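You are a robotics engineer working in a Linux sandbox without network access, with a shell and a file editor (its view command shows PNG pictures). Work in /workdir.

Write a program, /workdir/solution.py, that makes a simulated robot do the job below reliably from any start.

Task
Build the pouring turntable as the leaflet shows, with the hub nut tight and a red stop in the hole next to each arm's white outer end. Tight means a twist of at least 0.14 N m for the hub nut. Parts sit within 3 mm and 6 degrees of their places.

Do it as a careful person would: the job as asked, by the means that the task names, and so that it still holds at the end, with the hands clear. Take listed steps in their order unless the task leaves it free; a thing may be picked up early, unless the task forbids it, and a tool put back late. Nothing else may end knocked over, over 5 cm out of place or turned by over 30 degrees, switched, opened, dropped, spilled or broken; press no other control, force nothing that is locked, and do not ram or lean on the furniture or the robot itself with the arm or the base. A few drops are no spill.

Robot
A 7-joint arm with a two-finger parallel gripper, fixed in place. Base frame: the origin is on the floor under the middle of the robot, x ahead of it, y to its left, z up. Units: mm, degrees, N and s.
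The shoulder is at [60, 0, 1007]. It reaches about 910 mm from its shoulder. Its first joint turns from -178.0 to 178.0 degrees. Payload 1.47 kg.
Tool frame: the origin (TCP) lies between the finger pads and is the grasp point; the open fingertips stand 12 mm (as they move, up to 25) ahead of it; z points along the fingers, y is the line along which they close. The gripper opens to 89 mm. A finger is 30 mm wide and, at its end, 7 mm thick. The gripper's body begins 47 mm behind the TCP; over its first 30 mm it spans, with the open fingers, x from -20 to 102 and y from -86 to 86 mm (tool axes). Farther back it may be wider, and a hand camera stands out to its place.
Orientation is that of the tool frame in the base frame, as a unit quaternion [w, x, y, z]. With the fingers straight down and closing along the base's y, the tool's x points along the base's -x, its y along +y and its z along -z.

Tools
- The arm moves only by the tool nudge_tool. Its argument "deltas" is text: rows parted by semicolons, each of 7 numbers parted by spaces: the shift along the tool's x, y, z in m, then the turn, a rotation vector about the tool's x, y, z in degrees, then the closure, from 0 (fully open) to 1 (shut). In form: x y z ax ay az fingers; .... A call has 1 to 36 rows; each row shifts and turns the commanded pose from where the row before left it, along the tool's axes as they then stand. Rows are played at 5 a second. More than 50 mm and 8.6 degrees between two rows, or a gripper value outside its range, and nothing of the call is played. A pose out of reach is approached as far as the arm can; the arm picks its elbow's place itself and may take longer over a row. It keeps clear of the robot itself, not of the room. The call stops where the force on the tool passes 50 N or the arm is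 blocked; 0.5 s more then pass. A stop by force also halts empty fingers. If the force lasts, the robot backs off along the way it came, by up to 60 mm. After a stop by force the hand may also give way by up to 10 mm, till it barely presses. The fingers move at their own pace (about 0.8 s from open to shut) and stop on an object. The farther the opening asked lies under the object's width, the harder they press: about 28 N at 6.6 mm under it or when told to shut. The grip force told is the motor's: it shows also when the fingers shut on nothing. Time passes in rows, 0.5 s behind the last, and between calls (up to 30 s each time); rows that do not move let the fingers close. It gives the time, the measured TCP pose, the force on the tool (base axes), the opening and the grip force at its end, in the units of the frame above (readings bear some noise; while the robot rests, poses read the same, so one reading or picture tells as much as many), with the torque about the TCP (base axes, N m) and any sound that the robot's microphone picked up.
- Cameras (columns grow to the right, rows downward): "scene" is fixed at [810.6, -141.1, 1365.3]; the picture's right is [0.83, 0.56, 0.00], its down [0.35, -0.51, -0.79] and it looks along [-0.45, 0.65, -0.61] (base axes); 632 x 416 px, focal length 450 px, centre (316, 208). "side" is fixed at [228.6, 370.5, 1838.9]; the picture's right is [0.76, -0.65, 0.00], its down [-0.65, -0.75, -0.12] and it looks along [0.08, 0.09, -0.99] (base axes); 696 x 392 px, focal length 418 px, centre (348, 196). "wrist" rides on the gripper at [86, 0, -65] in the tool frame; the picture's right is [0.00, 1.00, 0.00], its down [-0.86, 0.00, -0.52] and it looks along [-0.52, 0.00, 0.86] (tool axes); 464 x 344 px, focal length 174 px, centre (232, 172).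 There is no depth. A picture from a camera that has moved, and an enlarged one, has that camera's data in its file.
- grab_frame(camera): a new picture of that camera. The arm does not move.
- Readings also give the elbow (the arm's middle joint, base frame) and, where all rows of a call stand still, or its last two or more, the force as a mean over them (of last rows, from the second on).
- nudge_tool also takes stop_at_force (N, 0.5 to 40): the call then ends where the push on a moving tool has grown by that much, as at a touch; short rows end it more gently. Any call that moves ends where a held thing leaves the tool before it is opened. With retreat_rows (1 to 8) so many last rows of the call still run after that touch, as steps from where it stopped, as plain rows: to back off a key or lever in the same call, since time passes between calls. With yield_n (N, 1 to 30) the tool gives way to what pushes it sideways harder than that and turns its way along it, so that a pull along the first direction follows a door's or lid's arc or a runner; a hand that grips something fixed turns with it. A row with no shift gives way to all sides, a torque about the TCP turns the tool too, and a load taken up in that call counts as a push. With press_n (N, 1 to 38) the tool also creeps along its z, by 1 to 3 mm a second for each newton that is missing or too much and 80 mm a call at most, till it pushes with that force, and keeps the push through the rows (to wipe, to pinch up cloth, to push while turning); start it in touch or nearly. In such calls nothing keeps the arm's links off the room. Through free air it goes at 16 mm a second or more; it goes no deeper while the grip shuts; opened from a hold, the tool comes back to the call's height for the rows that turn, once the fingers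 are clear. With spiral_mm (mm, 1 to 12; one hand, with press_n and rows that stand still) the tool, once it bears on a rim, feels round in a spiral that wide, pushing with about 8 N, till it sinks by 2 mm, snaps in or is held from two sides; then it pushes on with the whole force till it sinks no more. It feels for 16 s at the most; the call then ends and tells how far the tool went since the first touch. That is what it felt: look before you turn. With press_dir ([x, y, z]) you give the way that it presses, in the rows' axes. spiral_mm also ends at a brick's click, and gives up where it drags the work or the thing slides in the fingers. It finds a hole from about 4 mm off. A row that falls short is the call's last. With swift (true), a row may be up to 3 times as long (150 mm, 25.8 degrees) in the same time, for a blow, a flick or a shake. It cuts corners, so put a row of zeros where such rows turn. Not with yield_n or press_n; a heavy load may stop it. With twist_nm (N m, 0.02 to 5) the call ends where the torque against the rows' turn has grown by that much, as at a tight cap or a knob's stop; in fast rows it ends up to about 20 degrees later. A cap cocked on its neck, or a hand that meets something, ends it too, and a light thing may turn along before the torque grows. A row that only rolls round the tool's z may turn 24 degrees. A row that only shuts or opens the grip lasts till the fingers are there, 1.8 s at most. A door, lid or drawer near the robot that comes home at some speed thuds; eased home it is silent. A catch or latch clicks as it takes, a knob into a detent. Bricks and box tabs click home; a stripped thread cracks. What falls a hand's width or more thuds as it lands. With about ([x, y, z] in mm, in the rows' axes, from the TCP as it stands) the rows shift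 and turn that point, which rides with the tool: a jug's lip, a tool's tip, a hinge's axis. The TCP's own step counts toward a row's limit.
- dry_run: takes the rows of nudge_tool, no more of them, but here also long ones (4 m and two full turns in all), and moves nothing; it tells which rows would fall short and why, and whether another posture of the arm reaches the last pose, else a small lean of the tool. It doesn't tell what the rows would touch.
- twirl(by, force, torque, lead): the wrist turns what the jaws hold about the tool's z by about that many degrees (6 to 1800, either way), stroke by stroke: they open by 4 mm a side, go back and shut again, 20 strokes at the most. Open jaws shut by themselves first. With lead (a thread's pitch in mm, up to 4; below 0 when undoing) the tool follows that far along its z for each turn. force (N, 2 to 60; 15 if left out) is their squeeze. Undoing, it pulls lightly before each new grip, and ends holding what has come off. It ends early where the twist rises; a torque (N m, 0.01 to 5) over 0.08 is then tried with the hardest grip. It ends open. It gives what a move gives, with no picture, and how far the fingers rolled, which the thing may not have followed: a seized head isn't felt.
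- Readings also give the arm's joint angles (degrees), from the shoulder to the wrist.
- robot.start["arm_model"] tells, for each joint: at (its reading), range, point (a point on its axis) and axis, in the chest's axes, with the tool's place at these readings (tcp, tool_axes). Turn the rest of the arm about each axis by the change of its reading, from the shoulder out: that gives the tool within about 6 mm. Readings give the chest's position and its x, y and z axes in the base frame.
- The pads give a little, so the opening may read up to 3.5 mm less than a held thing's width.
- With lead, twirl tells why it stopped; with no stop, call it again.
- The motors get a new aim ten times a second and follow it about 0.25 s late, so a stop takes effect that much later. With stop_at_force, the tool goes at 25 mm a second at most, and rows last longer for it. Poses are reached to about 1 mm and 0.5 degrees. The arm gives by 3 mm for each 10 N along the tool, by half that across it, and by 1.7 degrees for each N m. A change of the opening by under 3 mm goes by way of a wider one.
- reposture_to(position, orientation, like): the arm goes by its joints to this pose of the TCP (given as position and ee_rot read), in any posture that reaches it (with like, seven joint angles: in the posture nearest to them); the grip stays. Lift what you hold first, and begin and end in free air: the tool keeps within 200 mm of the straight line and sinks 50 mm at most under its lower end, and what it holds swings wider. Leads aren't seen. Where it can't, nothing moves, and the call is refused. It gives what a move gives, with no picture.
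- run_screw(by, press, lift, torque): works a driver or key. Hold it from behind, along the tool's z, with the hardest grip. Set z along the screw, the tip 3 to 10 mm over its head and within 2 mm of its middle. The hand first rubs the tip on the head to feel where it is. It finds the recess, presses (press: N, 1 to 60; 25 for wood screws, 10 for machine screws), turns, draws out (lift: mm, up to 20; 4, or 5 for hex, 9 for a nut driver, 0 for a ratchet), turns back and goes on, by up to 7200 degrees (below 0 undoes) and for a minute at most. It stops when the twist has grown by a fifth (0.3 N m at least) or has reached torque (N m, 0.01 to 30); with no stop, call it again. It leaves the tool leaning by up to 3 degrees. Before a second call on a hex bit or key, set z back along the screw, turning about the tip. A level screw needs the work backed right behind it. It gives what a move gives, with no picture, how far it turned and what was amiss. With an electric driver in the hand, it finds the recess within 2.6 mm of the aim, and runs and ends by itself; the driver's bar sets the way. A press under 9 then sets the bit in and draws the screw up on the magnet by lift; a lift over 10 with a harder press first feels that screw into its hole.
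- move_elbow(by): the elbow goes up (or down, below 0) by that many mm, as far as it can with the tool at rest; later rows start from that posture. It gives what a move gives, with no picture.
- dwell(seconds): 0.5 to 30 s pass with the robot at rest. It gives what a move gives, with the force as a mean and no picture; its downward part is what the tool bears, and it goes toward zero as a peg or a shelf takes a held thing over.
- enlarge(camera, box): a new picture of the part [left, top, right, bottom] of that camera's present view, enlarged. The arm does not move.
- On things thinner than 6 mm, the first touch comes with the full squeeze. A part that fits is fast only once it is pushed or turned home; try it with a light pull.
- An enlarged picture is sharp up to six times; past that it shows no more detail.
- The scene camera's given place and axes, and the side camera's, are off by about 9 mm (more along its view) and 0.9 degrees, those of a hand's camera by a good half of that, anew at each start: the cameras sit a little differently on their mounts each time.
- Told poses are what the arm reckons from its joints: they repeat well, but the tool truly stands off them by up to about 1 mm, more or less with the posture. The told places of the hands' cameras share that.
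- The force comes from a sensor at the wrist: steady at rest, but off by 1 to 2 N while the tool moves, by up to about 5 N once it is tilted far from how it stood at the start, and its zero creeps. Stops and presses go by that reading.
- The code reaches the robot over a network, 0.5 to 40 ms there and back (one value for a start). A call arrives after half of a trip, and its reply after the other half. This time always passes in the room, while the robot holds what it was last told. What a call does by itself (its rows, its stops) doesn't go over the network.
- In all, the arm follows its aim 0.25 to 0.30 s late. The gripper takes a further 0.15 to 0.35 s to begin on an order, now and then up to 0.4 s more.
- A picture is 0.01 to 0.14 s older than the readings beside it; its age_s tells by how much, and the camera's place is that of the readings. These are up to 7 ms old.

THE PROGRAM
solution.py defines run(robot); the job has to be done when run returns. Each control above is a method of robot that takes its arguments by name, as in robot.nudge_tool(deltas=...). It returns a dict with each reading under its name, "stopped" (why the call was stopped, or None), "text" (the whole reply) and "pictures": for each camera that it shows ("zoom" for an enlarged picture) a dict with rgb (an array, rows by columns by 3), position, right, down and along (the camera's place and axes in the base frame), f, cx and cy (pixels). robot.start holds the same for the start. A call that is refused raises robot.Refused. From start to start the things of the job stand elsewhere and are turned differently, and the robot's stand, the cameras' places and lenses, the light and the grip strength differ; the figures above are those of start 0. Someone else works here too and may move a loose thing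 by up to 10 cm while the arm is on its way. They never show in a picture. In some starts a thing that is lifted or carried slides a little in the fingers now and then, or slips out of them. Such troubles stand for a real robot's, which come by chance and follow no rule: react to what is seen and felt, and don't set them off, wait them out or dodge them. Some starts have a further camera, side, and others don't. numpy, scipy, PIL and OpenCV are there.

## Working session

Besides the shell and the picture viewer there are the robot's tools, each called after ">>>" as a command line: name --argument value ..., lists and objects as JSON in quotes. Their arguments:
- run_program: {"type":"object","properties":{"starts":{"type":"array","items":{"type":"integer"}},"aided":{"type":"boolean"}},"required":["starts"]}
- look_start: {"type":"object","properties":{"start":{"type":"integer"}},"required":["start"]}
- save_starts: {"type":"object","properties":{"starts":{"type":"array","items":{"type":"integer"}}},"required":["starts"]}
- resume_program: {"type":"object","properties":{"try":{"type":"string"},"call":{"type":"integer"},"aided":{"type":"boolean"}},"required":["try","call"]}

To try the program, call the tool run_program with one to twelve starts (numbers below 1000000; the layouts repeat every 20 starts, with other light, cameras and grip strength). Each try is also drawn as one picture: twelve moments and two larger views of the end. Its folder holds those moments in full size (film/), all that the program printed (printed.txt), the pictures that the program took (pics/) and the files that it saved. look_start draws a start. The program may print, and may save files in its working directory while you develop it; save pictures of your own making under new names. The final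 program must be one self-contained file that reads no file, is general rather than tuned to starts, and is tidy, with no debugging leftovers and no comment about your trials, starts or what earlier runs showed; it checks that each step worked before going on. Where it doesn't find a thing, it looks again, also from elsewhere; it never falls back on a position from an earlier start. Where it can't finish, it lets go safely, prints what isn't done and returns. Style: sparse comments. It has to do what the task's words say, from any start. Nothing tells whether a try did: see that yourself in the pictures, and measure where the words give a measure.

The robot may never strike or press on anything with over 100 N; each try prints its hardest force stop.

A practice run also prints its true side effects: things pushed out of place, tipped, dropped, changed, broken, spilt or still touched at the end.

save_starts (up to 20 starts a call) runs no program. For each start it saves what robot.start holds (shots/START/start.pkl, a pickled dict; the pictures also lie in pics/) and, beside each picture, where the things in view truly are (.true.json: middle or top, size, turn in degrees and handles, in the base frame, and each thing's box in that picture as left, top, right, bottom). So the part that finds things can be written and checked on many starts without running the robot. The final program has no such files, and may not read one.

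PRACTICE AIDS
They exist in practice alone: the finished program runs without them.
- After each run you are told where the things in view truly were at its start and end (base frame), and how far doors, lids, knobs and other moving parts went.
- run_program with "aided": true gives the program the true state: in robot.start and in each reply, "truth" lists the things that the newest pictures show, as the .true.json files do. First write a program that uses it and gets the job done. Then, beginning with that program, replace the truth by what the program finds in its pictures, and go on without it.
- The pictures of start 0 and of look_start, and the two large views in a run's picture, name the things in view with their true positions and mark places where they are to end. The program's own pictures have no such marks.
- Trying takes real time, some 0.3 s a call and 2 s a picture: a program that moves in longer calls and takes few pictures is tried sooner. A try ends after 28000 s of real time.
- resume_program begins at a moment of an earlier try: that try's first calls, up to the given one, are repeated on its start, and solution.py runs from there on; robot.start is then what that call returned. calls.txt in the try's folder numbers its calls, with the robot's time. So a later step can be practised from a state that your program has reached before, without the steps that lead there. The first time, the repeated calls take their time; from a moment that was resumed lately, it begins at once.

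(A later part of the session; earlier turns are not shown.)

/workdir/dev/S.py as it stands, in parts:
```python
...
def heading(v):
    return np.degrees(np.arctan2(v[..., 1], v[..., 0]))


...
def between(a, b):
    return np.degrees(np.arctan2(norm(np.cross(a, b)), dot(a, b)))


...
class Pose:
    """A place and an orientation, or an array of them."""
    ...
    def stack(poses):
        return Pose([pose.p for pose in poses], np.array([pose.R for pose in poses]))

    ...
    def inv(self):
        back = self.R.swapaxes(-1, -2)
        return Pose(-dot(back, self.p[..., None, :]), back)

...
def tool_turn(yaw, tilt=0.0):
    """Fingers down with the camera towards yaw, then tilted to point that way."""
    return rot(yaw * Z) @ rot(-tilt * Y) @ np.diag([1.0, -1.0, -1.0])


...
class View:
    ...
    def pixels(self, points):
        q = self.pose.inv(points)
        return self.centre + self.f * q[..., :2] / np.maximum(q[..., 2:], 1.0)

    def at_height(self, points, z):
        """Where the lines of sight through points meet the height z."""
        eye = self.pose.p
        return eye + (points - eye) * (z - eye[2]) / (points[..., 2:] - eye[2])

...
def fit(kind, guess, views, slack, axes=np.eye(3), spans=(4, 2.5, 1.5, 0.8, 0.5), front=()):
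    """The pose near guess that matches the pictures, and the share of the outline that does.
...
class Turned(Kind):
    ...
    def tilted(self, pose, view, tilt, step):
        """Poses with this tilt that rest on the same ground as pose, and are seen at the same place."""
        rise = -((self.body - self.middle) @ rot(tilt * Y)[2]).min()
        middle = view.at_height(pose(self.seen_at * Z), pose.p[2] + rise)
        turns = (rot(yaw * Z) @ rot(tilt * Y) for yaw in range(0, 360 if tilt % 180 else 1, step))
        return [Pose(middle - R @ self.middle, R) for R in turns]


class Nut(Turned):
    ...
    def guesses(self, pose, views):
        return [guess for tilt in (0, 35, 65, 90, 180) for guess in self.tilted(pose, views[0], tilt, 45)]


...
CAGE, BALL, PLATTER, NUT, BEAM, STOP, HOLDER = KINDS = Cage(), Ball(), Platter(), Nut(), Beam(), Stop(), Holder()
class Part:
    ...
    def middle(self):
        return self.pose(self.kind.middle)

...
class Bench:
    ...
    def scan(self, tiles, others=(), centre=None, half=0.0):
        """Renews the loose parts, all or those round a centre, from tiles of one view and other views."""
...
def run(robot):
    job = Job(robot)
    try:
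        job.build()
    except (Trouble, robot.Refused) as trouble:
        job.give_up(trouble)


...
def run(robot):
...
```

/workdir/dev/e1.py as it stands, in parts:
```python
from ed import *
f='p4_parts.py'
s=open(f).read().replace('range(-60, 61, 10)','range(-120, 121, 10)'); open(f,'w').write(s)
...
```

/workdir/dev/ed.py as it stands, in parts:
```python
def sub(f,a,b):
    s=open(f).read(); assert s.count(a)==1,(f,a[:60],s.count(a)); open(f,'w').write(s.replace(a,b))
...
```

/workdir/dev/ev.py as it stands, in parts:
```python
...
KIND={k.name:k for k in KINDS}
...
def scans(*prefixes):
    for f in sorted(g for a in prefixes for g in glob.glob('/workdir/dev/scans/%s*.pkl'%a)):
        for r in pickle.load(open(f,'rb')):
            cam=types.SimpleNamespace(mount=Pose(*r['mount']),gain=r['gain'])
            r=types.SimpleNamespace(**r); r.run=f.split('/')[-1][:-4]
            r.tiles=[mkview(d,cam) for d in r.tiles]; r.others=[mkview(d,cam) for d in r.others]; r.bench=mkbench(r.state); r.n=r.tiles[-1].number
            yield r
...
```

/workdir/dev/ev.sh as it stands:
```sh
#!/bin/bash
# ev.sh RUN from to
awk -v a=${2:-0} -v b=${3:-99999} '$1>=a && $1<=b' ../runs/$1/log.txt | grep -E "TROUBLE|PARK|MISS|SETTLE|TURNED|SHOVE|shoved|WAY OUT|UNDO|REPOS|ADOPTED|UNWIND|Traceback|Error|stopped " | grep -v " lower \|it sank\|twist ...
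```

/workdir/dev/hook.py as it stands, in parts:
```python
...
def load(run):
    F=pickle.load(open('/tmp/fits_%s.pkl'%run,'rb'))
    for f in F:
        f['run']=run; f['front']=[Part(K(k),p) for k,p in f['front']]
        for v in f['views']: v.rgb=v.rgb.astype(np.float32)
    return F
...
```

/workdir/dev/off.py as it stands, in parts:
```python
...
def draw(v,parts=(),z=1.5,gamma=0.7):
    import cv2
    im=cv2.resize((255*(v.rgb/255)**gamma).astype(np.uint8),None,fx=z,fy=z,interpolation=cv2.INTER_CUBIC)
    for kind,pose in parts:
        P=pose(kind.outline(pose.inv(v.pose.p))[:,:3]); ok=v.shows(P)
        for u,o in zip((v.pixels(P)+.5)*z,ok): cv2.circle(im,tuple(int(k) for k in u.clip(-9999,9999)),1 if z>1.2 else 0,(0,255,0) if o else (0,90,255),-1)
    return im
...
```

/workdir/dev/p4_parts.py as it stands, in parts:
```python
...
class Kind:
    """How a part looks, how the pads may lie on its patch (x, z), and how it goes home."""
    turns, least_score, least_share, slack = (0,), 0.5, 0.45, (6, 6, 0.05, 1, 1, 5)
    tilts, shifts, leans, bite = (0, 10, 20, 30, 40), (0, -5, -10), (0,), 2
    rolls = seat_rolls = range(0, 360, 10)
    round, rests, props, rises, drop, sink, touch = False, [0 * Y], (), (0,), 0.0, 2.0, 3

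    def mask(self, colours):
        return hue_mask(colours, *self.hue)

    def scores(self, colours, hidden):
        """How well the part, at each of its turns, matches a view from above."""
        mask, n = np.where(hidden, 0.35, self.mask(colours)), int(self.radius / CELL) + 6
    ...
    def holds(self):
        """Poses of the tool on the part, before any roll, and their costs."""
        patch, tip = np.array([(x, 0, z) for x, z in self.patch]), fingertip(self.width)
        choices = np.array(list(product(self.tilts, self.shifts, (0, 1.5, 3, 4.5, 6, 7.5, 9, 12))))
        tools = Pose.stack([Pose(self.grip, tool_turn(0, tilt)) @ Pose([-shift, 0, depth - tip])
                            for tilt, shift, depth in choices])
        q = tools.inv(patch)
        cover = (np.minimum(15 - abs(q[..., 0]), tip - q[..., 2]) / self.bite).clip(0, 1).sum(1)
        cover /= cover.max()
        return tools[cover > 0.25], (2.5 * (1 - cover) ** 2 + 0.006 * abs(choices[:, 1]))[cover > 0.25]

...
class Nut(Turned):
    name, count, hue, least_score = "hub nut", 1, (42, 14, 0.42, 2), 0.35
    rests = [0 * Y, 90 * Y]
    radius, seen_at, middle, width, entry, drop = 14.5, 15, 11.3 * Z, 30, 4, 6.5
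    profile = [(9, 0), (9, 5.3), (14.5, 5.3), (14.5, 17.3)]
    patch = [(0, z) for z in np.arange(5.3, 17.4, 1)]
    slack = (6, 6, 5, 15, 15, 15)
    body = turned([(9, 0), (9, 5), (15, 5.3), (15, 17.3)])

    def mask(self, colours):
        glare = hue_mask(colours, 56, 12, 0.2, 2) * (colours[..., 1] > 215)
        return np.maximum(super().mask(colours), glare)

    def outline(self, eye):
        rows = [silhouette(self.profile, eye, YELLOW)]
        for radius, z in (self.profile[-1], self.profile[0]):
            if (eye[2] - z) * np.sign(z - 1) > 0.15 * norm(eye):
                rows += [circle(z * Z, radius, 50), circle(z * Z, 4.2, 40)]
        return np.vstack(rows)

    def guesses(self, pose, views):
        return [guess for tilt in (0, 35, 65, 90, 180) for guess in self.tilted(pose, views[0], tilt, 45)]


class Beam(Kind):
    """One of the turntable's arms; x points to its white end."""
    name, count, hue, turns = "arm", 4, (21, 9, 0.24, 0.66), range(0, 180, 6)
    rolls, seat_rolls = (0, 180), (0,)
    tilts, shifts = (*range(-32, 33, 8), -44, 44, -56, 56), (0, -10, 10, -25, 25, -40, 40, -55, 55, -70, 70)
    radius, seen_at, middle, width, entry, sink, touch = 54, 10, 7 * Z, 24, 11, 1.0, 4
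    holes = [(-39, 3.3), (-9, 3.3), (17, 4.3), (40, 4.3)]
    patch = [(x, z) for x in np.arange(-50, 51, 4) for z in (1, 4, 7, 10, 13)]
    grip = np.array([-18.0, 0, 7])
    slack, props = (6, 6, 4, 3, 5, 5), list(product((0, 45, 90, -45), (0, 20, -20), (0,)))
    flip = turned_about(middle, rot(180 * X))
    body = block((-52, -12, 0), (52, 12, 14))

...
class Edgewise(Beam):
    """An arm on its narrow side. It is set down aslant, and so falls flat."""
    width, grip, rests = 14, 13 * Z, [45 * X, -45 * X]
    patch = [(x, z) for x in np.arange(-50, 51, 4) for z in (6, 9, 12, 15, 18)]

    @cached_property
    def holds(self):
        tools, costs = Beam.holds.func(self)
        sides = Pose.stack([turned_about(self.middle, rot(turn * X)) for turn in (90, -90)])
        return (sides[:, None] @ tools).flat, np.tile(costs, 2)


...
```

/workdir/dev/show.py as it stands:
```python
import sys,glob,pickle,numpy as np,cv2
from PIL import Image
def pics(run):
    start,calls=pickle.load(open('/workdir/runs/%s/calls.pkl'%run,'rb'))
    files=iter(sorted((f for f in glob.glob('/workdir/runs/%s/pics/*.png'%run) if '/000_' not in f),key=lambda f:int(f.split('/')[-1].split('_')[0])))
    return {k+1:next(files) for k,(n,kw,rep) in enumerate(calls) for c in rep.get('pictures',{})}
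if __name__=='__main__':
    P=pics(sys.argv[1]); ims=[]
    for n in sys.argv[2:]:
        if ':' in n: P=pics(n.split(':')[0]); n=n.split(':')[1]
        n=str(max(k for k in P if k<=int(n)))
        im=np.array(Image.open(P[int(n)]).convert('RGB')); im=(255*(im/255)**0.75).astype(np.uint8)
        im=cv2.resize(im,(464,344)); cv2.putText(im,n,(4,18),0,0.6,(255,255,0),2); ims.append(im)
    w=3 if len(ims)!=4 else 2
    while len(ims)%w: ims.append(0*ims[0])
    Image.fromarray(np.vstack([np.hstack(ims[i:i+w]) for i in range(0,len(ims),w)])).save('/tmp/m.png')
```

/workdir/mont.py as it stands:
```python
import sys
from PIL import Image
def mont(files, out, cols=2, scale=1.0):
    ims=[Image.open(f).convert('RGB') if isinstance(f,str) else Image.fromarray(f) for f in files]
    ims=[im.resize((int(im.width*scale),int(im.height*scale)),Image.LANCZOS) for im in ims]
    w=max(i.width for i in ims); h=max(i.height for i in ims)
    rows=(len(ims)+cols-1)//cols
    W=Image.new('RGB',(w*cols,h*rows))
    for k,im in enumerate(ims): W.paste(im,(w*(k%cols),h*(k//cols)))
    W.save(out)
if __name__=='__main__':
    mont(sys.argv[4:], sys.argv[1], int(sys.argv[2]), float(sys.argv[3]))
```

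```bash
cd /workdir/dev; ./ev.sh 024_start31 250; awk '$1>=318 && $1<=385' ../runs/024_start31/log.txt | cut -c1-200
```

```text
278  587   stopped nudge_tool INJECTED at row 4: left the tool
278  587 T INJECTED at row 4: left the tool
309  658   stopped nudge_tool INJECTED at row 5: left the tool
309  658 T INJECTED at row 5: left the tool
345  718 MISS
        x6
376  745 T the arm does not go into its seat
376  745 PARK [226.9 590.5 776.1] 7.49 1.01
449  868 MISS
        x6
480  895 T the arm does not go into its seat
480  895 PARK [227.1 590.4 777. ] 8.61 0.53
525  973 T the platter is not where it was
534 1001 SETTLE [ 0.6  0.7 -3.1]
551 1036 T the arm is no longer there
        x2
586 1102 T the arm has moved
590 1107 T the arm is no longer there
        x3
637 1189 T the arm has moved
642 1197 T the arm is no longer there
318  665 AGAIN 0.77 [-0.3  0.1  0. ] <pic 318>
323  682 track platter 0.82 [-0.  -0.1  0.1] -0.01 yaw_err -0.1 <pic 321>
323  682   sits hub nut 0.89 [-0.1  0.4  0.1] 0.08 <pic 321>
323  682 audit xxxxxxxxxx........
328  690 inspect arm:96(e2) arm:91(e1) stop:91(e1) stop:87(e1 t89/90) [317.3 486.7 742.3]
334  701 inspect arm:95(e2) arm:95(e1) stop:96(e2) stop:85(e1 t89/90) [214.5 554.4 742.3]
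334  701 plan arm 0.86 37 [-55.    0.   23.4] 8.00 [575.1   1.4  62.7   1. ]
336  708 pregrasp arm 0.94 [ 0.4 -0.2  0.3] [ 0.  -0.6 -0.1] <pic 336>
339  712 gripped 24.10 [0.1 0.3 0. ]
342  716 inhand arm 0.98 [ 1.  -0.5 -1.4] [0.1 0.3 0.5] <pic 342>
343  716 track platter 0.91 [ 0.   0.8 -0.6] 0.01 yaw_err 0.9 <pic 343>
345  718 lower [ 0.5  0.9 14.8] [0.2 0.2 0.8] stopped in row 3: the force on
345  718 MISS
348  721 inhand arm 0.98 [-0.   0.1 -0.1] [-0.4 -0.2  0. ] <pic 348>
349  721 track platter 0.78 [-0.3 -0.3 -0.6] 0.01 yaw_err 0.9 <pic 349>
351  724 lower [ 1.2  0.5 14.5] [0.3 0.6 0.8] stopped in row 3: the force on
351  724 MISS
354  726 inhand arm 0.99 [-0.1 -0.  -0.3] [ 0.4 -0.4 -0.1] <pic 354>
355  726 track platter 0.93 [-0.  -0.1 -0.6] 0.01 yaw_err 0.9 <pic 355>
357  729 lower [ 1.5  0.4 14.9] [0.  2.4 0.3] stopped in row 4: the force on
357  729 MISS
360  731 inhand arm 0.98 [ 0.1  0.1 -0.3] [ 0.1 -0.3 -0.1] <pic 360>
361  731 track platter 0.91 [ 0.4  0.2 -0.5] 0.01 yaw_err -0.0 <pic 361>
363  734 lower [ 0.2  0.5 14.7] [0.1 0.2 0.8] stopped in row 3: the force on
363  734 MISS
366  736 inhand arm 1.00 [-0.2  0.   0.1] [ 0.1 -0.2  0. ] <pic 366>
367  736 track platter 0.90 [ 0.1 -0.1 -0.6] 0.01 yaw_err 2.0 <pic 367>
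369  739 lower [ 0.4 -0.2 14.6] [-0.1  0.3  0.8] stopped in row 3: the force on
369  739 MISS
372  741 inhand arm 0.98 [ 0.3 -0.  -0.2] [-0.1  0.2 -0. ] <pic 372>
373  741 track platter 0.91 [-0.5  0.7 -0.5] 0.01 yaw_err 1.0 <pic 373>
375  744 lower [ 0.7  0.7 14.8] [-0.2  1.2  1.2] stopped in row 3: the force on
375  744 MISS
376  745 TROUBLE the arm does not go into its seat
376  745 PARK [226.9 590.5 776.1] 7.49 1.01
379  751   down [0.3 0.8 0.9] [0.1 0.1 0.1]
385  758 inspect arm:97(e2) arm:92(e1) stop:86(e2 t89/90) [226.9 590.5 742.3]
```

```bash
cd /workdir/dev; python show.py 024_start31 322 323 328 336 342 343; python - <<'E'
import pickle
start,calls=pickle.load(open('/workdir/runs/024_start31/calls.pkl','rb'))
for k,(n,kw,rep) in enumerate(calls,1):
    if k in (322,323,328,334,342,343) and 'truth' in rep:
        print(k,[(t['name'][-4:],[round(c) for c in t['centre']],t.get('tilt'),t.get('yaw')) for t in rep['truth'] if 'ball' not in t['name']])
E
```

```text
322 [('tter', [316, 486, 795], 0, 90.0), (' arm', [226, 581, 748], 0, 71.0), ('stop', [57, 451, 747], 0, -22.0), (' arm', [23, 606, 748], 0, 45.0), ('stop', [156, 511, 749], 90, -58.0), (' arm', [177, 584, 748], 0, 68.0), ('stop', [211, 419, 758], 0, -152.0), (' arm', [214, 554, 762], 0, 72.0), ('stop', [187, 314, 747], 0, 4.0)]
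323 [('tter', [316, 486, 795], 0, 90.0), (' arm', [226, 581, 748], 0, 71.0), ('stop', [57, 451, 747], 0, -22.0), (' arm', [23, 606, 748], 0, 45.0), ('stop', [156, 511, 749], 90, -58.0), (' arm', [177, 584, 748], 0, 68.0), ('stop', [211, 419, 758], 0, -152.0), (' arm', [214, 554, 762], 0, 72.0), ('stop', [187, 314, 747], 0, 4.0)]
328 [('tter', [316, 486, 795], 0, 90.0), (' arm', [226, 581, 748], 0, 71.0), ('stop', [57, 451, 747], 0, -22.0), (' arm', [23, 606, 748], 0, 45.0), ('stop', [156, 511, 749], 90, -58.0), (' arm', [177, 584, 748], 0, 68.0), ('stop', [211, 419, 758], 0, -152.0), (' arm', [214, 554, 762], 0, 72.0), ('stop', [187, 314, 747], 0, 4.0)]
334 [('tter', [316, 486, 795], 0, 90.0), (' arm', [226, 581, 748], 0, 71.0), ('stop', [57, 451, 747], 0, -22.0), (' arm', [23, 606, 748], 0, 45.0), ('stop', [156, 511, 749], 90, -58.0), (' arm', [177, 584, 748], 0, 68.0), ('stop', [211, 419, 758], 0, -152.0), (' arm', [214, 554, 762], 0, 72.0), ('stop', [187, 314, 747], 0, 4.0)]
342 [('tter', [317, 486, 795], 0, 89.0), (' arm', [318, 600, 808], 1, 90.0), ('stop', [57, 451, 747], 0, -22.0), (' arm', [23, 606, 748], 0, 45.0), ('stop', [156, 511, 749], 90, -58.0), (' arm', [177, 584, 748], 0, 68.0), ('stop', [211, 419, 758], 0, -152.0), (' arm', [318, 570, 822], 1, 90.0), ('stop', [187, 314, 747], 0, 4.0)]
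343 [('tter', [317, 486, 795], 0, 89.0), (' arm', [318, 600, 808], 1, 90.0), ('stop', [57, 451, 747], 0, -22.0), (' arm', [23, 606, 748], 0, 45.0), ('stop', [156, 511, 749], 90, -58.0), (' arm', [177, 584, 748], 0, 68.0), ('stop', [211, 419, 758], 0, -152.0), (' arm', [318, 570, 822], 1, 90.0), ('stop', [187, 314, 747], 0, 4.0)]
```

View /tmp/m.png

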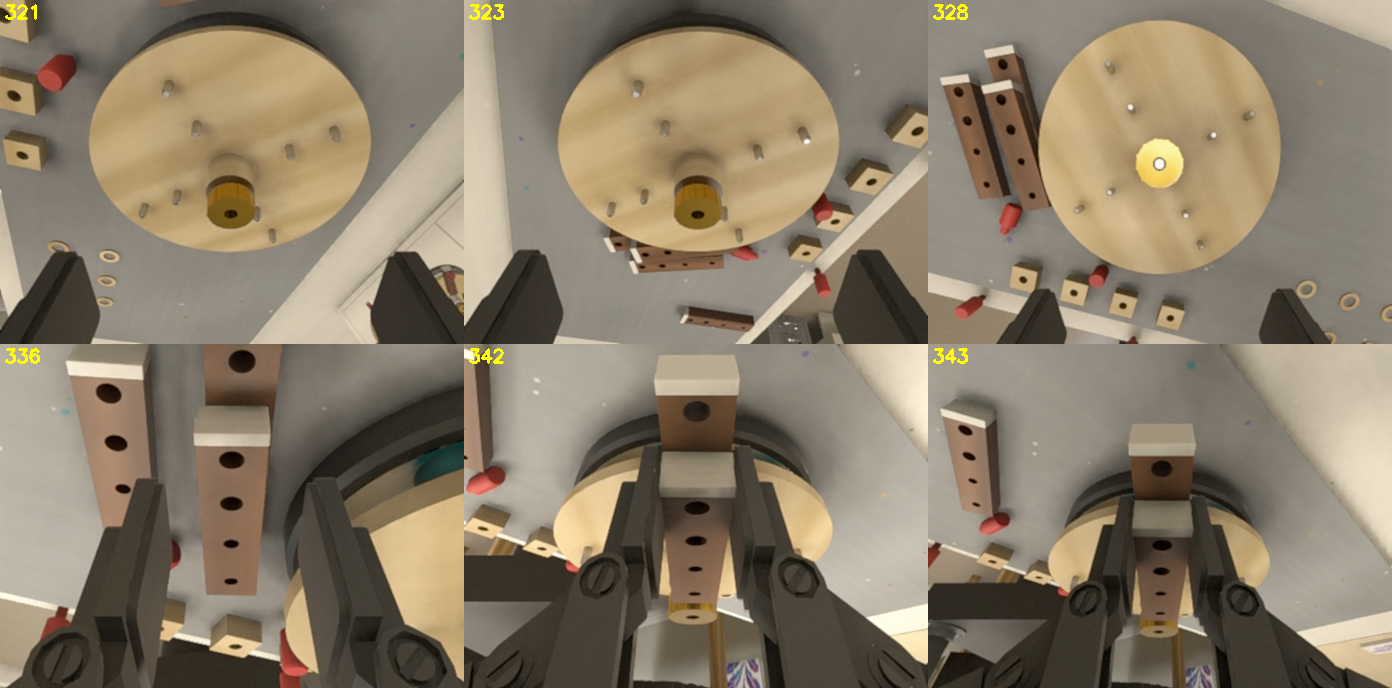

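```bash
cd /workdir/dev; awk '$1>=480 && $1<=600' ../runs/024_start31/log.txt | cut -c1-200; python - <<'E'
import pickle
start,calls=pickle.load(open('/workdir/runs/024_start31/calls.pkl','rb'))
last=None
for k,(n,kw,rep) in enumerate(calls,1):
    if 484<k<600 and 'truth' in rep and rep.get('pictures'):
        s=sorted((([round(c) for c in t['centre']],t.get('tilt'),t.get('yaw')) for t in rep['truth'] if 'arm' in t['name']))
        if s!=last and len(s)==4: print(k,s); last=s
E
```

```text
480  895 TROUBLE the arm does not go into its seat
480  895 PARK [227.1 590.4 777. ] 8.61 0.53
483  902   down [ 1.3  1.6 11.8] [0.2 0.1 0.3]
489  909 inspect arm:90(e1) stop:92(e2 t89/90) [227.1 590.4 742.2]
491  914 AGAIN 0.53 [-0.3  0.1 -0. ] <pic 491>
495  928 track platter 0.81 [-0.1  0.3 -0.3] 1.15 yaw_err 0.5 <pic 493>
495  928   sits hub nut 0.84 [-0.6 -0.1  0.3] 0.11 <pic 493>
495  928   sits arm 0.83 [-0.5  0.3 -0.4] 0.58 <pic 493>
495  928   sits arm 0.90 [ 0.3  0.  -0.2] 0.66 <pic 493>
495  928 audit xxxxxxxxxx.xx.....
501  937 inspect arm:91(e2) stop:91(e1) stop:90(e2 t88/90) [317.7 487.2 742.2]
507  948 inspect arm:91(e1) stop:100(e2) stop:88(e2 t89/90) [217.1 556.9 742.2]
507  948 plan arm 0.88 37 [-55.    0.   21.9] 8.00 [578.5   0.8  63.2   0.5]
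509  953 pregrasp arm 0.96 [-0.1 -0.3  0.4] [ 0.1 -0.5  0.1] <pic 509>
512  958 gripped 24.10 [ 0.3  0.7 -0.3]
516  965 inhand arm 0.98 [ 0.9 -0.2 -0.8] [-0.1 -0.1  0.2] <pic 516>
517  965 track platter 0.74 [ 0.5 -0.3 -0.4] -1.86 yaw_err -0.3 <pic 517>
519  966 inhand arm 1.00 [-0.1 -0.   0. ] [ 0.1 -0.1  0.1] <pic 519>
520  966 track platter 0.80 [-0.1  0.3 -0.6] 0.29 yaw_err -0.1 <pic 520>
522  969 lower [-0.4 -0.9 -2.5] [-0.8  0.4  4.3] 
525  973 track platter 0.27 [-0.7  0.2 -0.8] 1.03 yaw_err -1.0 <pic 525>
525  973 TROUBLE the platter is not where it was
527  978 AGAIN 0.49 [-0.4 -0.4  0. ] <pic 527>
531  992 track platter 0.64 [-0.4 -0.  -0.2] 1.85 yaw_err -0.2 <pic 529>
531  992   sits hub nut 0.88 [-0.6 -0.1  0.4] 0.14 <pic 529>
531  992   sits arm 0.84 [-0.6  0.3 -0.2] 0.61 <pic 529>
531  992   sits arm 0.93 [ 0.3 -0.2 -0.1] 0.77 <pic 529>
531  992   sits arm 0.20 [ 1.   0.6 -0.3] 2.88 <pic 529>
534 1001 SETTLE [ 0.6  0.7 -3.1]
539 1014 track platter 0.64 [ 0.1  0.1 -0.4] -0.02 yaw_err -0.2 <pic 537>
539 1014   sits hub nut 0.85 [-0.6 -0.1  0.3] 0.22 <pic 537>
539 1014   sits arm 0.85 [-0.6  0.3 -0.2] 0.60 <pic 537>
539 1014   sits arm 0.92 [ 0.3 -0.1 -0.2] 0.74 <pic 537>
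539 1014   sits arm 0.21 [ 0.9  0.1 -0.5] 3.25 <pic 537>
539 1014 audit xxxxxxxxxx.xx.....
543 1021 inspect arm:44(e15 t74/35) stop:91(e1) [317.9 487.4 742.2]
547 1028 inspect arm:48(e14 t77/35) stop:93(e1) [317.9 487.4 742.2]
551 1036 inspect arm:42(e12 t27/35) stop:88(e1) stop:87(e1) [180.3 493.9 742.2]
551 1036 TROUBLE the arm is no longer there
558 1045 survey arm:36(e31 t0/35) stop:97(e1 t88/90) stop:89(e1) stop:89(e1) stop:87(e1)
563 1052 inspect arm:65(e35 t63/35) stop:92(e1) stop:88(e1) stop:85(e1) stop:54(e17 t91/0) [227.  396.5 742.2]
567 1062 inspect arm:41(e24 t3/35) stop:93(e2) stop:85(e1) [185.2 499.  742.2]
567 1062 TROUBLE the arm is no longer there
574 1072 survey arm:37(e31 t0/35) stop:95(e1 t89/90) stop:86(e1) stop:85(e1) stop:82(e1)
579 1079 inspect arm:65(e30 t62/38) arm:51(e7 t62/38) stop:95(e1) stop:88(e1) stop:82(e1) stop:65(e16 t71/0) [227.3 396.7 742.2]
584 1090 inspect arm:45(e17 t30/38) stop:94(e1) stop:86(e1) [196.9 484.  742.2]
584 1090 plan arm 0.97 37 [-55.    0.   21.9] 8.00 [435.7 -33.   44.  106.3]
586 1102 pregrasp arm 0.36 [-0.7  0.2  0. ] [0.2 1.5 0.2] <pic 586>
586 1102 TROUBLE the arm has moved
590 1107 inspect arm:32(e25 t2/35) stop:92(e1) stop:87(e1) [183.1 491.7 742.2]
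590 1107 TROUBLE the arm is no longer there
597 1117 survey arm:35(e32 t0/35) stop:95(e1 t88/90) stop:89(e1) stop:88(e2) stop:79(e1)
487 [([216, 556, 762], 0, 73.0), ([224, 580, 748], 0, 73.0), ([320, 569, 795], 0, 88.0), ([400, 484, 795], 0, -2.0)]
516 [([209, 489, 807], 1, 178.0), ([234, 488, 822], 1, 178.0), ([322, 569, 795], 0, 86.0), ([399, 482, 795], 0, -3.0)]
517 [([209, 489, 808], 1, 178.0), ([234, 489, 822], 1, 178.0), ([322, 569, 795], 0, 86.0), ([399, 482, 795], 0, -3.0)]
519 [([211, 494, 807], 0, 177.0), ([236, 493, 821], 0, 177.0), ([322, 569, 795], 0, 87.0), ([399, 482, 795], 0, -3.0)]
525 [([168, 492, 776], 35, 179.0), ([199, 491, 779], 38, 178.0), ([319, 569, 795], 0, 89.0), ([400, 485, 795], 0, -1.0)]
```

```bash
cd /workdir/dev; ./ev.sh 024_start35 250; awk '$1>=425 && $1<=500' ../runs/024_start35/log.txt | cut -c1-200; python show.py 024_start35 445 452 460; cat /tmp/hook024.log
```

```text
261  554   stopped nudge_tool INJECTED at row 1: left the tool
261  554 T INJECTED at row 1: left the tool
310  632   stopped nudge_tool INJECTED at row 5: left the tool
310  632 T INJECTED at row 5: left the tool
362  724 MISS
430  838   stopped nudge_tool INJECTED at row 9: left the tool
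430  838 T INJECTED at row 9: left the tool
452  869 T there is no grasp on the stop
        x10
425  828 pregrasp stop 1.00 [ 0.1  0.2 -0.2] [-0.1 -0.5  0. ] <pic 425>
428  832 gripped 16.00 [ 0.6 -0.4 -0.6]
430  838   stopped nudge_tool INJECTED at row 9: left the tool
430  838 TROUBLE a move was cut short: INJECTED at row 9: left the tool
437  840 survey stop:98(e2 t91/90) stop:94(e2 t48/51) stop:84(e1)
439  843 AGAIN 0.55 [ 0.1 -0.2 -0. ] <pic 439>
443  857 track platter 0.77 [ 0.4 -0.5 -0. ] -0.12 yaw_err -0.2 <pic 441>
443  857   sits hub nut 0.85 [-0.5 -0.2  0.5] 0.61 <pic 441>
443  857   sits arm 0.93 [0.1 0.  0.2] 0.53 <pic 441>
443  857   sits arm 0.80 [ 0.1  0.3 -0.2] 0.71 <pic 441>
443  857   sits arm 0.89 [ 0.1 -0.2 -0.3] 0.18 <pic 441>
443  857   sits arm 0.92 [-0.5 -0.1  0.1] 0.23 <pic 441>
443  857   sits stop 0.76 [-0.3  0.5 -0.3] 0.16 <pic 441>
443  857 audit xxxxxxxxxxxxxx.x..
448  865 inspect stop:90(e3 t99/90) stop:65(e6 t155/51) [460.7 487.7 741.8]
452  869 inspect stop:94(e1 t92/90) [483.9 449.8 741.8]
452  869 TROUBLE there is no grasp on the stop
456  881 inspect stop:93(e1 t92/90) [484.1 449.3 741.8]
456  881 TROUBLE there is no grasp on the stop
460  894 inspect stop:83(e1) [237.7 419.4 741.8]
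460  894 plan stop 0.36 29 [-5.  0. 19.] 10.00 [373.6 -19.   29.6  90.6]
462  898 pregrasp stop 0.95 [ 0.4  0.4 -0.2] [ 0.5 -0.5  0. ] <pic 462>
465  903 gripped 16.00 [ 0.4 -0.3 -0.6]
468  909 inhand stop 0.88 [0.5 0.1 0. ] [ 0.1 -0.1  0. ] <pic 468>
469  909   parent arm 0.89 [-0.   0.   0.2] -0.28 <pic 469>
471  912 lower [ 0.3 -0.1  0.4] [ 0.5 -0.4 -0.5] 
474  916 track platter 0.77 [-0.   0.4  0.3] -0.18 yaw_err -0.4 <pic 474>
474  916   sits stop 0.92 [-0.7 -0.2 -2. ] 0.28 <pic 474>
479  922 inspect stop:87(e1 t49/51) [363.2 344.8 741.8]
479  922 plan stop 0.82 29 [10.  0. 19.] 10.00 [423.2  48.6  55.8  40. ]
481  928 pregrasp stop 0.80 [-0.4  0.2 -0.2] [ 0.8  0.8 -0.2] <pic 481>
484  933 gripped 16.00 [ 0.7 -1.1  2.5]
487  939 inhand stop 0.60 [-1.8 -0.1  1.4] [-0.9  0.4 -0.1] <pic 487>
488  939   parent arm 0.88 [-0.4 -0.5 -0. ] 0.61 <pic 488>
490  942 lower [-0.6  0.2 -0.2] [ 0.8 -0.1 -0.1] 
493  945 track platter 0.74 [-1.5  0.5  0.1] 0.65 yaw_err 0.3 <pic 493>
493  945   sits stop 0.91 [-0.5 -0.4 -1.5] 0.16 <pic 493>
499  951 inspect stop:92(e2 t93/90) [483.9 449.4 741.8]
499  951 TROUBLE there is no grasp on the stop
Traceback (most recent call last):
  File "/workdir/dev/off.py", line 14, in play
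    try: job.build()
         ~~~~~~~~~^^
  File "/workdir/dev/S.py", line 1778, in build
    raise trouble or Trouble("there is no progress")
  File "/workdir/dev/S.py", line 1784, in build
    self.step()
    ~~~~~~~~~^^
  File "/workdir/dev/S.py", line 1761, in step
    return self.move_aside(part)
           ~~~~~~~~~~~~~~~^^^^^^
  File "/workdir/dev/S.py", line 1731, in move_aside
    if any(self.take(way, pose) for way in ways for pose in bench.parkings(way)):
       ~~~^^^^^^^^^^^^^^^^^^^^^^^^^^^^^^^^^^^^^^^^^^^^^^^^^^^^^^^^^^^^^^^^^^^^^^
  File "/workdir/dev/S.py", line 1731, in <genexpr>
    if any(self.take(way, pose) for way in ways for pose in bench.parkings(way)):
           ~~~~~~~~~^^^^^^^^^^^
  File "/workdir/dev/S.py", line 1477, in take
    raise Trouble("the %s has moved" % kind.name)
S.Trouble: the hub nut has moved
024_start25 40
```

View /tmp/m.png

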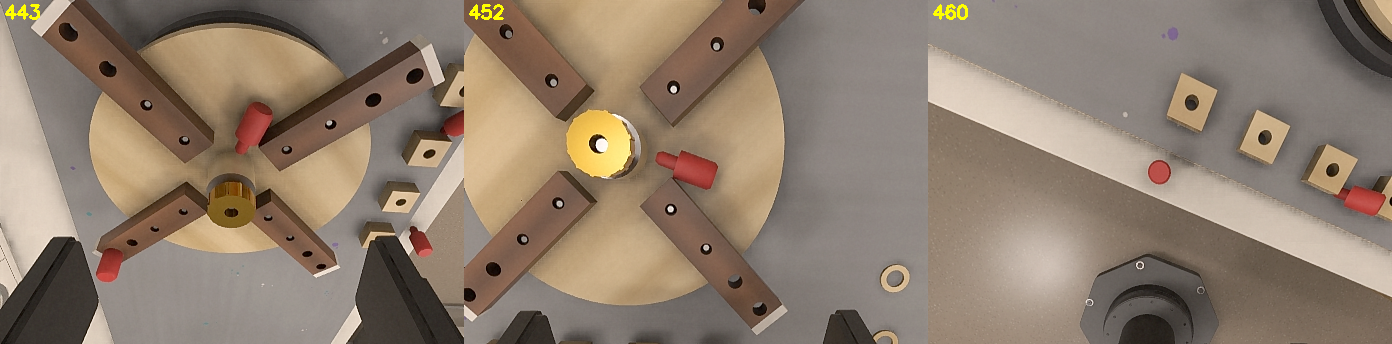

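```bash
cd /workdir/dev; cat ed.py off.py; python - <<'E'
from ed import *
f='p4_parts.py'
sub(f,'''    tilts, shifts, leans, bite = (0, 10, 20, 30, 40), (0, -5, -10), (0,), 2
''','''    sides, tilts, shifts, leans, bite, floor = (0,), (0, 10, 20, 30, 40), (0, -5, -10), (0,), 2, -np.inf
''')
sub(f,'''        choices = np.array(list(product(self.tilts, self.shifts, (0, 1.5, 3, 4.5, 6, 7.5, 9, 12))))
        tools = Pose.stack([Pose(self.grip, tool_turn(0, tilt)) @ Pose([-shift, 0, depth - tip])
                            for tilt, shift, depth in choices])
        q = tools.inv(patch)
        cover = (np.minimum(15 - abs(q[..., 0]), tip - q[..., 2]) / self.bite).clip(0, 1).sum(1)
        cover /= cover.max()
''','''        choices = np.array(list(product(self.tilts, self.shifts, (0, 1.5, 3, 4.5, 6, 7.5, 9, 12), self.sides)))
        tools = Pose.stack([Pose(self.grip, tool_turn(side, tilt)) @ Pose([-shift, 0, depth - tip])
                            for tilt, shift, depth, side in choices])
        q = tools.inv(patch)
        cover = (np.minimum(15 - abs(q[..., 0]), tip - q[..., 2]) / self.bite).clip(0, 1).sum(1)
        cover *= (tools(np.array([[15, 0, tip], [-15, 0, tip]]))[..., 2].min(1) > self.floor) / cover.max()
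''')
sub(f,'''    rolls, seat_rolls = (0, 180), (0,)
''','''    sides, rolls, seat_rolls, floor = (0, 180), (0,), (0,), 0.5
''')
sub(f,'''    width, grip, rests = 14, 13 * Z, [45 * X, -45 * X]
''','''    width, grip, floor, rests = 14, 13 * Z, -4.5, [45 * X, -45 * X]
''')
E
grep -n "rolls" p*.py; cat mk.sh
```

```text
def sub(f,a,b):
    s=open(f).read(); assert s.count(a)==1,(f,a[:60],s.count(a)); open(f,'w').write(s.replace(a,b))
def cut(f,a,b,new):
    s=open(f).read(); i=s.index(a); j=s.index(b,i) if b else len(s); open(f,'w').write(s[:i]+new+s[j:])
import sys,types,traceback; sys.path.insert(0,'/workdir'); import S, numpy as np
from mont import mont
class End(Exception): pass
class Robot:
    Refused=RuntimeError
    def __getattr__(s,n):
        def f(**kw): raise End(n)
        return f
def play(run,n=None,log='/tmp/off.txt'):
    """Replays a try offline up to call n; gives the job and the frames at that moment."""
    if log: open(log,'w').close()
    start,past=S._load(run,n); S._spy=S.Spy(Robot(),log=log,past=past,start=start)
    job=S.Job(S._spy); frames={}
    try: job.build()
    except Exception as e:
        if not isinstance(e,End): traceback.print_exc()
        for f,_ in traceback.walk_tb(e.__traceback__): frames[f.f_code.co_name]=types.SimpleNamespace(**f.f_locals)
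    return job,frames
def view(job,n):
    calls=S._spy.calls; arm=job.arm
    rep=[r for _,_,r in calls[:n] if 'opening' in r][-1]; keep=arm.opening; arm.opening=rep['opening']
    v=S.View(job.camera,next(iter(calls[n-1][2]['pictures'].values()))); arm.opening=keep; return v
def draw(v,parts=(),z=1.5,gamma=0.7):
    import cv2
    im=cv2.resize((255*(v.rgb/255)**gamma).astype(np.uint8),None,fx=z,fy=z,interpolation=cv2.INTER_CUBIC)
    for kind,pose in parts:
        P=pose(kind.outline(pose.inv(v.pose.p))[:,:3]); ok=v.shows(P)
        for u,o in zip((v.pixels(P)+.5)*z,ok): cv2.circle(im,tuple(int(k) for k in u.clip(-9999,9999)),1 if z>1.2 else 0,(0,255,0) if o else (0,90,255),-1)
    return im
if __name__=='__main__': play(sys.argv[1],int(sys.argv[2]) if sys.argv[2:] else None,None)
p4_parts.py:30:    rolls = seat_rolls = range(0, 360, 10)
p4_parts.py:72:    def turned_by(self, rolls):
p4_parts.py:73:        return Pose.stack([turned_about(self.grip, rot(roll * Z) @ rot(-lean * Y)) for roll in rolls for lean in self.leans])
p4_parts.py:144:    seat_rolls, props = range(0, 360, 90), PROPPED
p4_parts.py:203:    sides, rolls, seat_rolls, floor = (0, 180), (0,), (0,), 0.5
p5_scene.py:298:    poses = seat @ kind.turned_by(kind.seat_rolls)
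p5_scene.py:323:    rolls = np.array(kind.rolls, float)
p5_scene.py:325:        rolls += heading(bench.board.R[:, 0]) - heading(part.pose.R[:, 0])
p5_scene.py:326:    (holds, hold_costs), turns, (poses, rise_costs) = kind.holds, kind.turned_by(rolls), seatings(kind, seat)
p5_scene.py:329:    if len(kind.seat_rolls) < len(kind.rolls):
p5_scene.py:330:        holds, hold_costs = (turns[:, None] @ holds).flat, np.tile(hold_costs, len(rolls))
#!/bin/sh
cd /workdir/dev; cat p[0-9]_*.py spy.py > S.py; cp S.py ../solution.py
```

```bash
cd /workdir/dev; cat p[0-9]_*.py spy.py > S.py; cat > t17.py <<'E'
from ev import *
S.KINDS=[NUT]
ims=[]
for r in scans('024_start25'):
    if r.n in (290,296,313,400,365,369):
        b=r.bench; old=list(b.loose); b.scan(r.tiles,r.others,r.centre,r.half)
        P=[p for p in b.loose if p not in old and p.kind is NUT]
        print(r.n,[(p.middle.round(1),round(between(p.pose.axis,Z)),round(heading(p.pose.axis)),round(p.share,2)) for p in P])
        if not P: continue
        views=[*r.tiles,*r.others]; seen=Pose(P[0].middle*[1,1,0]+b.board.p[2]*Z)
        seen=Pose(views[0].at_height(P[0].middle,b.board.p[2]+NUT.seen_at)-NUT.seen_at*Z)
        F=sorted((fit(NUT,g,views,NUT.slack) for g in NUT.tilted(seen,views[0],90,15)),key=lambda f:-f[1])
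        print('   ',[(f[0](NUT.middle).round(1),round(between(f[0].axis,Z)),round(heading(f[0].axis)),round(f[1],2)) for f in F[:3]])
        if r.n in (290,400):
          for pose in (P[0].pose,F[0][0]):
            for v in views:
                im=draw(v,[(NUT,pose)],z=5); u=((v.pixels(P[0].middle)+.5)*5).astype(int)
                ims.append(im[u[1]-170:u[1]+170,u[0]-170:u[0]+170])
cv2.imwrite('/tmp/m.png',np.vstack([np.hstack(ims[i:i+4]) for i in range(0,len(ims),4)])[...,::-1])
E
python t17.py
```

```text
290 [(array([539.4, 233.9, 756.3]), 31, -59, 0.53)]
    [(array([539.2, 234.2, 756.6]), 88, -64, 0.87), (array([539.2, 234.2, 756.6]), 88, -64, 0.87), (array([539.1, 234.2, 756.1]), 92, 117, 0.57)]
296 [(array([539.2, 234.5, 756.4]), 35, -61, 0.51)]
    [(array([539.2, 234.3, 756.6]), 89, -64, 0.86), (array([539.2, 234.3, 756.6]), 89, -64, 0.85), (array([539.3, 233.9, 756. ]), 88, -61, 0.71)]
313 [(array([538.6, 235. , 756.4]), 36, -60, 0.52)]
    [(array([539.1, 234.2, 756.9]), 88, -64, 0.88), (array([539.1, 234.3, 757.2]), 88, -64, 0.87), (array([538.7, 234.7, 757.4]), 90, 116, 0.62)]
365 [(array([539.5, 234.1, 756.4]), 35, -93, 0.58)]
    [(array([538.9, 234.6, 757.4]), 89, -64, 0.93), (array([538.9, 234.6, 757.4]), 89, -64, 0.92), (array([538.5, 235.2, 757.7]), 89, 117, 0.72)]
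369 [(array([539.4, 233. , 756. ]), 25, 42, 0.47)]
    [(array([538.5, 233.7, 759.3]), 86, -64, 0.72), (array([538.6, 233.7, 759.3]), 86, -64, 0.72), (array([539.2, 232.9, 756.6]), 86, -53, 0.44)]
400 [(array([539. , 234.9, 756.4]), 36, -61, 0.54)]
    [(array([539.2, 234.3, 756.3]), 89, -64, 0.86), (array([539.2, 234.3, 756.3]), 89, -64, 0.86), (array([539. , 234.6, 756.4]), 90, 116, 0.61)]
```

View /tmp/m.png

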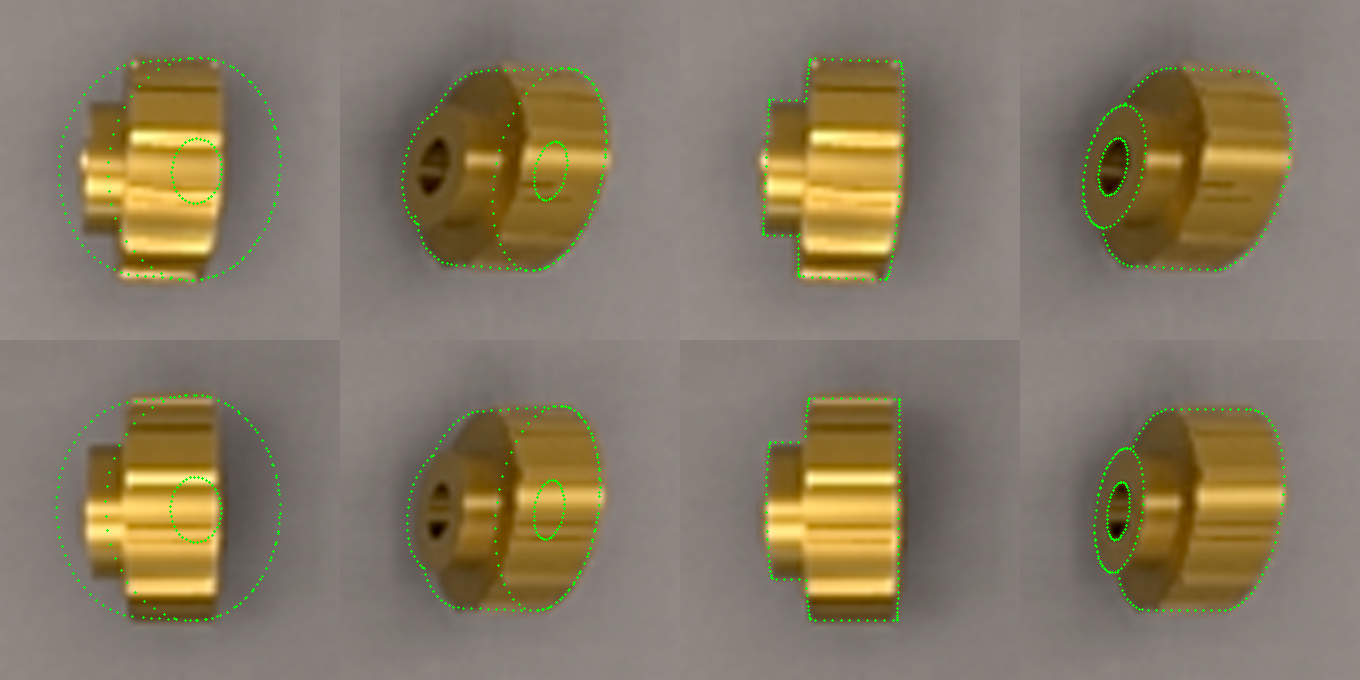

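```bash
cd /workdir/dev; python - <<'E'
from ed import *
sub('p4_parts.py','for guess in self.tilted(pose, views[0], tilt, 45)]','for guess in self.tilted(pose, views[0], tilt, 20)]')
E
cat p[0-9]_*.py spy.py > S.py; cat > t18.py <<'E'
from ev import *
S.KINDS=[NUT]
for r in scans(*sys.argv[1:]):
    b=r.bench
    if b.seats[9].filled: continue
    was=[Part(KIND[n],Pose(p,R),sh) for n,p,R,sh in r.after['loose'] if n=='hub nut']
    if not any(between(p.pose.axis,Z)>8 or p.share<.7 for p in was): continue
    old=list(b.loose); b.scan(r.tiles,r.others,r.centre,r.half)
    P=[p for p in b.loose if p not in old and p.kind is NUT]
    f=lambda P:[(tuple(p.middle.round().astype(int).tolist()),round(between(p.pose.axis,Z)),round(p.share,2)) for p in P]
    if P: print(r.run[2:],r.n,'I' if r.others else 'S',f(P),'| was',f(was))
E
ls scans | tr '\n' ' '; time python t18.py 024_start25 | cut -c1-200
```

```text
013_start0.pkl 013_start10.pkl 013_start3.pkl 013_start4.pkl 013_start5.pkl 013_start6.pkl 013_start7.pkl 013_start9.pkl 014_start0.pkl 014_start11.pkl 014_start12.pkl 014_start13.pkl 014_start18.pkl 014_start9.pkl 015_start15.pkl 015_start17.pkl 015_start19.pkl 015_start5.pkl 016_start21.pkl 016_start22.pkl 016_start24.pkl 016_start27.pkl 016_start28.pkl 016_start30.pkl 016_start36.pkl 016_start39.pkl 017_start21.pkl 017_start22.pkl 017_start24.pkl 017_start27.pkl 017_start28.pkl 017_start30.pkl 017_start36.pkl 017_start39.pkl 024_start25.pkl 4_start25 21 S [((375, 374, 756), 24, 0.88), ((568, 51, 746), 90, 0.46)] | was [((375, 374, 756), 25, 0.86)]
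4_start25 41 S [((375, 374, 756), 24, 0.88), ((566, 53, 746), 89, 0.46)] | was [((375, 376, 754), 2, 0.86), ((566, 53, 746), 89, 0.46)]
4_start25 47 I [((375, 376, 754), 2, 0.97)] | was [((566, 53, 746), 89, 0.46), ((375, 376, 753), 2, 0.95)]
4_start25 51 I [((375, 376, 754), 4, 0.88)] | was [((566, 53, 746), 89, 0.46), ((374, 376, 754), 4, 0.88)]
4_start25 69 I [((374, 376, 753), 1, 0.84)] | was [((566, 53, 746), 89, 0.46), ((374, 376, 753), 1, 0.84)]
4_start25 109 I [((374, 376, 753), 1, 0.84)] | was [((566, 53, 746), 89, 0.46), ((374, 376, 753), 1, 0.84)]
4_start25 205 S [((375, 374, 756), 24, 0.91), ((568, 50, 746), 90, 0.47)] | was [((375, 374, 756), 26, 0.86), ((568, 50, 746), 90, 0.46)]
4_start25 216 I [((374, 376, 754), 2, 0.97)] | was [((568, 50, 746), 90, 0.46), ((374, 376, 754), 2, 0.97)]
4_start25 237 I [((374, 376, 754), 3, 0.96)] | was [((568, 50, 746), 90, 0.46), ((374, 376, 753), 1, 0.96)]
4_start25 251 S [((417, 464, 758), 62, 0.89), ((566, 53, 746), 89, 0.46)] | was [((417, 464, 758), 62, 0.86), ((567, 52, 746), 90, 0.46)]
4_start25 262 I [((418, 464, 748), 179, 0.86)] | was [((567, 52, 746), 90, 0.46), ((418, 464, 748), 179, 0.86)]
4_start25 273 I [((417, 464, 748), 179, 0.79)] | was [((417, 464, 748), 179, 0.79)]
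4_start25 290 I [((539, 234, 757), 88, 0.88)] | was [((539, 234, 756), 31, 0.53)]
4_start25 296 I [((539, 234, 757), 89, 0.86)] | was [((539, 234, 756), 35, 0.51)]
4_start25 305 I [((539, 234, 757), 89, 0.88)] | was [((539, 235, 756), 35, 0.48)]
4_start25 313 I [((539, 234, 757), 88, 0.88)] | was [((539, 235, 756), 36, 0.52)]
4_start25 324 S [((540, 233, 757), 88, 0.93)] | was [((541, 233, 756), 38, 0.67), ((569, 49, 746), 89, 0.45)]
4_start25 336 S [((540, 233, 757), 89, 0.95)] | was [((540, 234, 757), 89, 0.8), ((569, 49, 746), 90, 0.45)]
4_start25 349 S [((541, 233, 757), 88, 0.93), ((568, 51, 746), 90, 0.46)] | was [((541, 233, 756), 42, 0.69), ((568, 51, 746), 90, 0.46)]
4_start25 365 I [((539, 234, 757), 89, 0.93)] | was [((568, 51, 746), 90, 0.46), ((539, 234, 756), 35, 0.58)]
4_start25 369 I [((538, 234, 757), 89, 0.67)] | was [((539, 233, 756), 25, 0.47)]
4_start25 400 I [((539, 234, 757), 89, 0.86)] | was [((539, 235, 756), 36, 0.54)]
real	0m31.163s
user	0m30.717s
sys	0m0.200s
```

```bash
cd /workdir/dev; python - <<'E'
from ed import *
sub('p4_parts.py','''    name, count, hue, least_score = "hub nut", 1, (42, 14, 0.42, 2), 0.35
''','''    name, count, hue, least_score, least_share = "hub nut", 1, (42, 14, 0.42, 2), 0.35, 0.5
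''')
E
python - <<'E'
import pickle,glob,numpy as np,re
for f in sorted(glob.glob('/workdir/runs/0[12]*/calls.pkl')):
    run=f.split('/')[-2]
    if run<'013': continue
    try: start,calls=pickle.load(open(f,'rb'))
    except Exception: continue
    grip=None
    for k,(n,kw,rep) in enumerate(calls,1):
        if n=='nudge_tool':
            rows=[r.split() for r in kw['deltas'].split(';')]
            if float(rows[0][6])==1 and all(float(v)==0 for r in rows for v in r[:6]) and 'press_n' not in kw and rep['opening']>5: grip=(k,np.array(rep['position']),rep['opening'],rep['clock'])
            s=rep.get('stopped') or ''
            if 'INJ' not in s and ('left' in s or 'leaves' in s or 'slip' in s) and grip:
                d=np.array(rep['position'])-grip[1]
                print(run,k,'w%.0f'%grip[2],'dt %.1f'%(rep['clock']-grip[3]),'xy %.0f z %.0f'%(np.hypot(*d[:2]),d[2]),len(rows),s[:40])
E
```

```text
013_start10 285 w24 dt 4.1 xy 391 z 101 14 stopped in row 12: the held thing left t
014_start12 294 w24 dt 4.0 xy 217 z 101 19 stopped in row 11: the held thing left t
014_start6 324 w24 dt 3.5 xy 83 z 103 21 stopped in row 8: the held thing left th
014_start9 234 w24 dt 2.1 xy 1 z 27 13 stopped in row 1: the held thing left th
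015_start15 33 w31 dt 3.1 xy 0 z 26 12 stopped in row 1: the held thing left th
015_start15 255 w24 dt 2.1 xy 1 z 27 11 stopped in row 1: the held thing left th
015_start19 199 w29 dt 3.6 xy 143 z 101 10 stopped in row 9: the held thing left th
015_start5 279 w24 dt 4.4 xy 92 z 99 21 stopped in row 7: the held thing left th
017_start21 279 w24 dt 3.3 xy 123 z 98 15 stopped in row 7: the held thing left th
017_start21 329 w24 dt 3.5 xy 133 z 101 14 stopped in row 8: the held thing left th
017_start28 315 w24 dt 3.7 xy 129 z 99 19 stopped in row 9: the held thing left th
017_start28 568 w16 dt 4.8 xy 131 z 113 18 stopped in row 10: the held thing left t
023_start36 307 w24 dt 2.2 xy 2 z 29 20 stopped in row 2: the held thing left th
023_start39 300 w14 dt 3.0 xy 1 z 26 16 stopped in row 1: the held thing left th
023_start46 237 w28 dt 3.7 xy 4 z 74 35 stopped in row 9: the held thing left th
```

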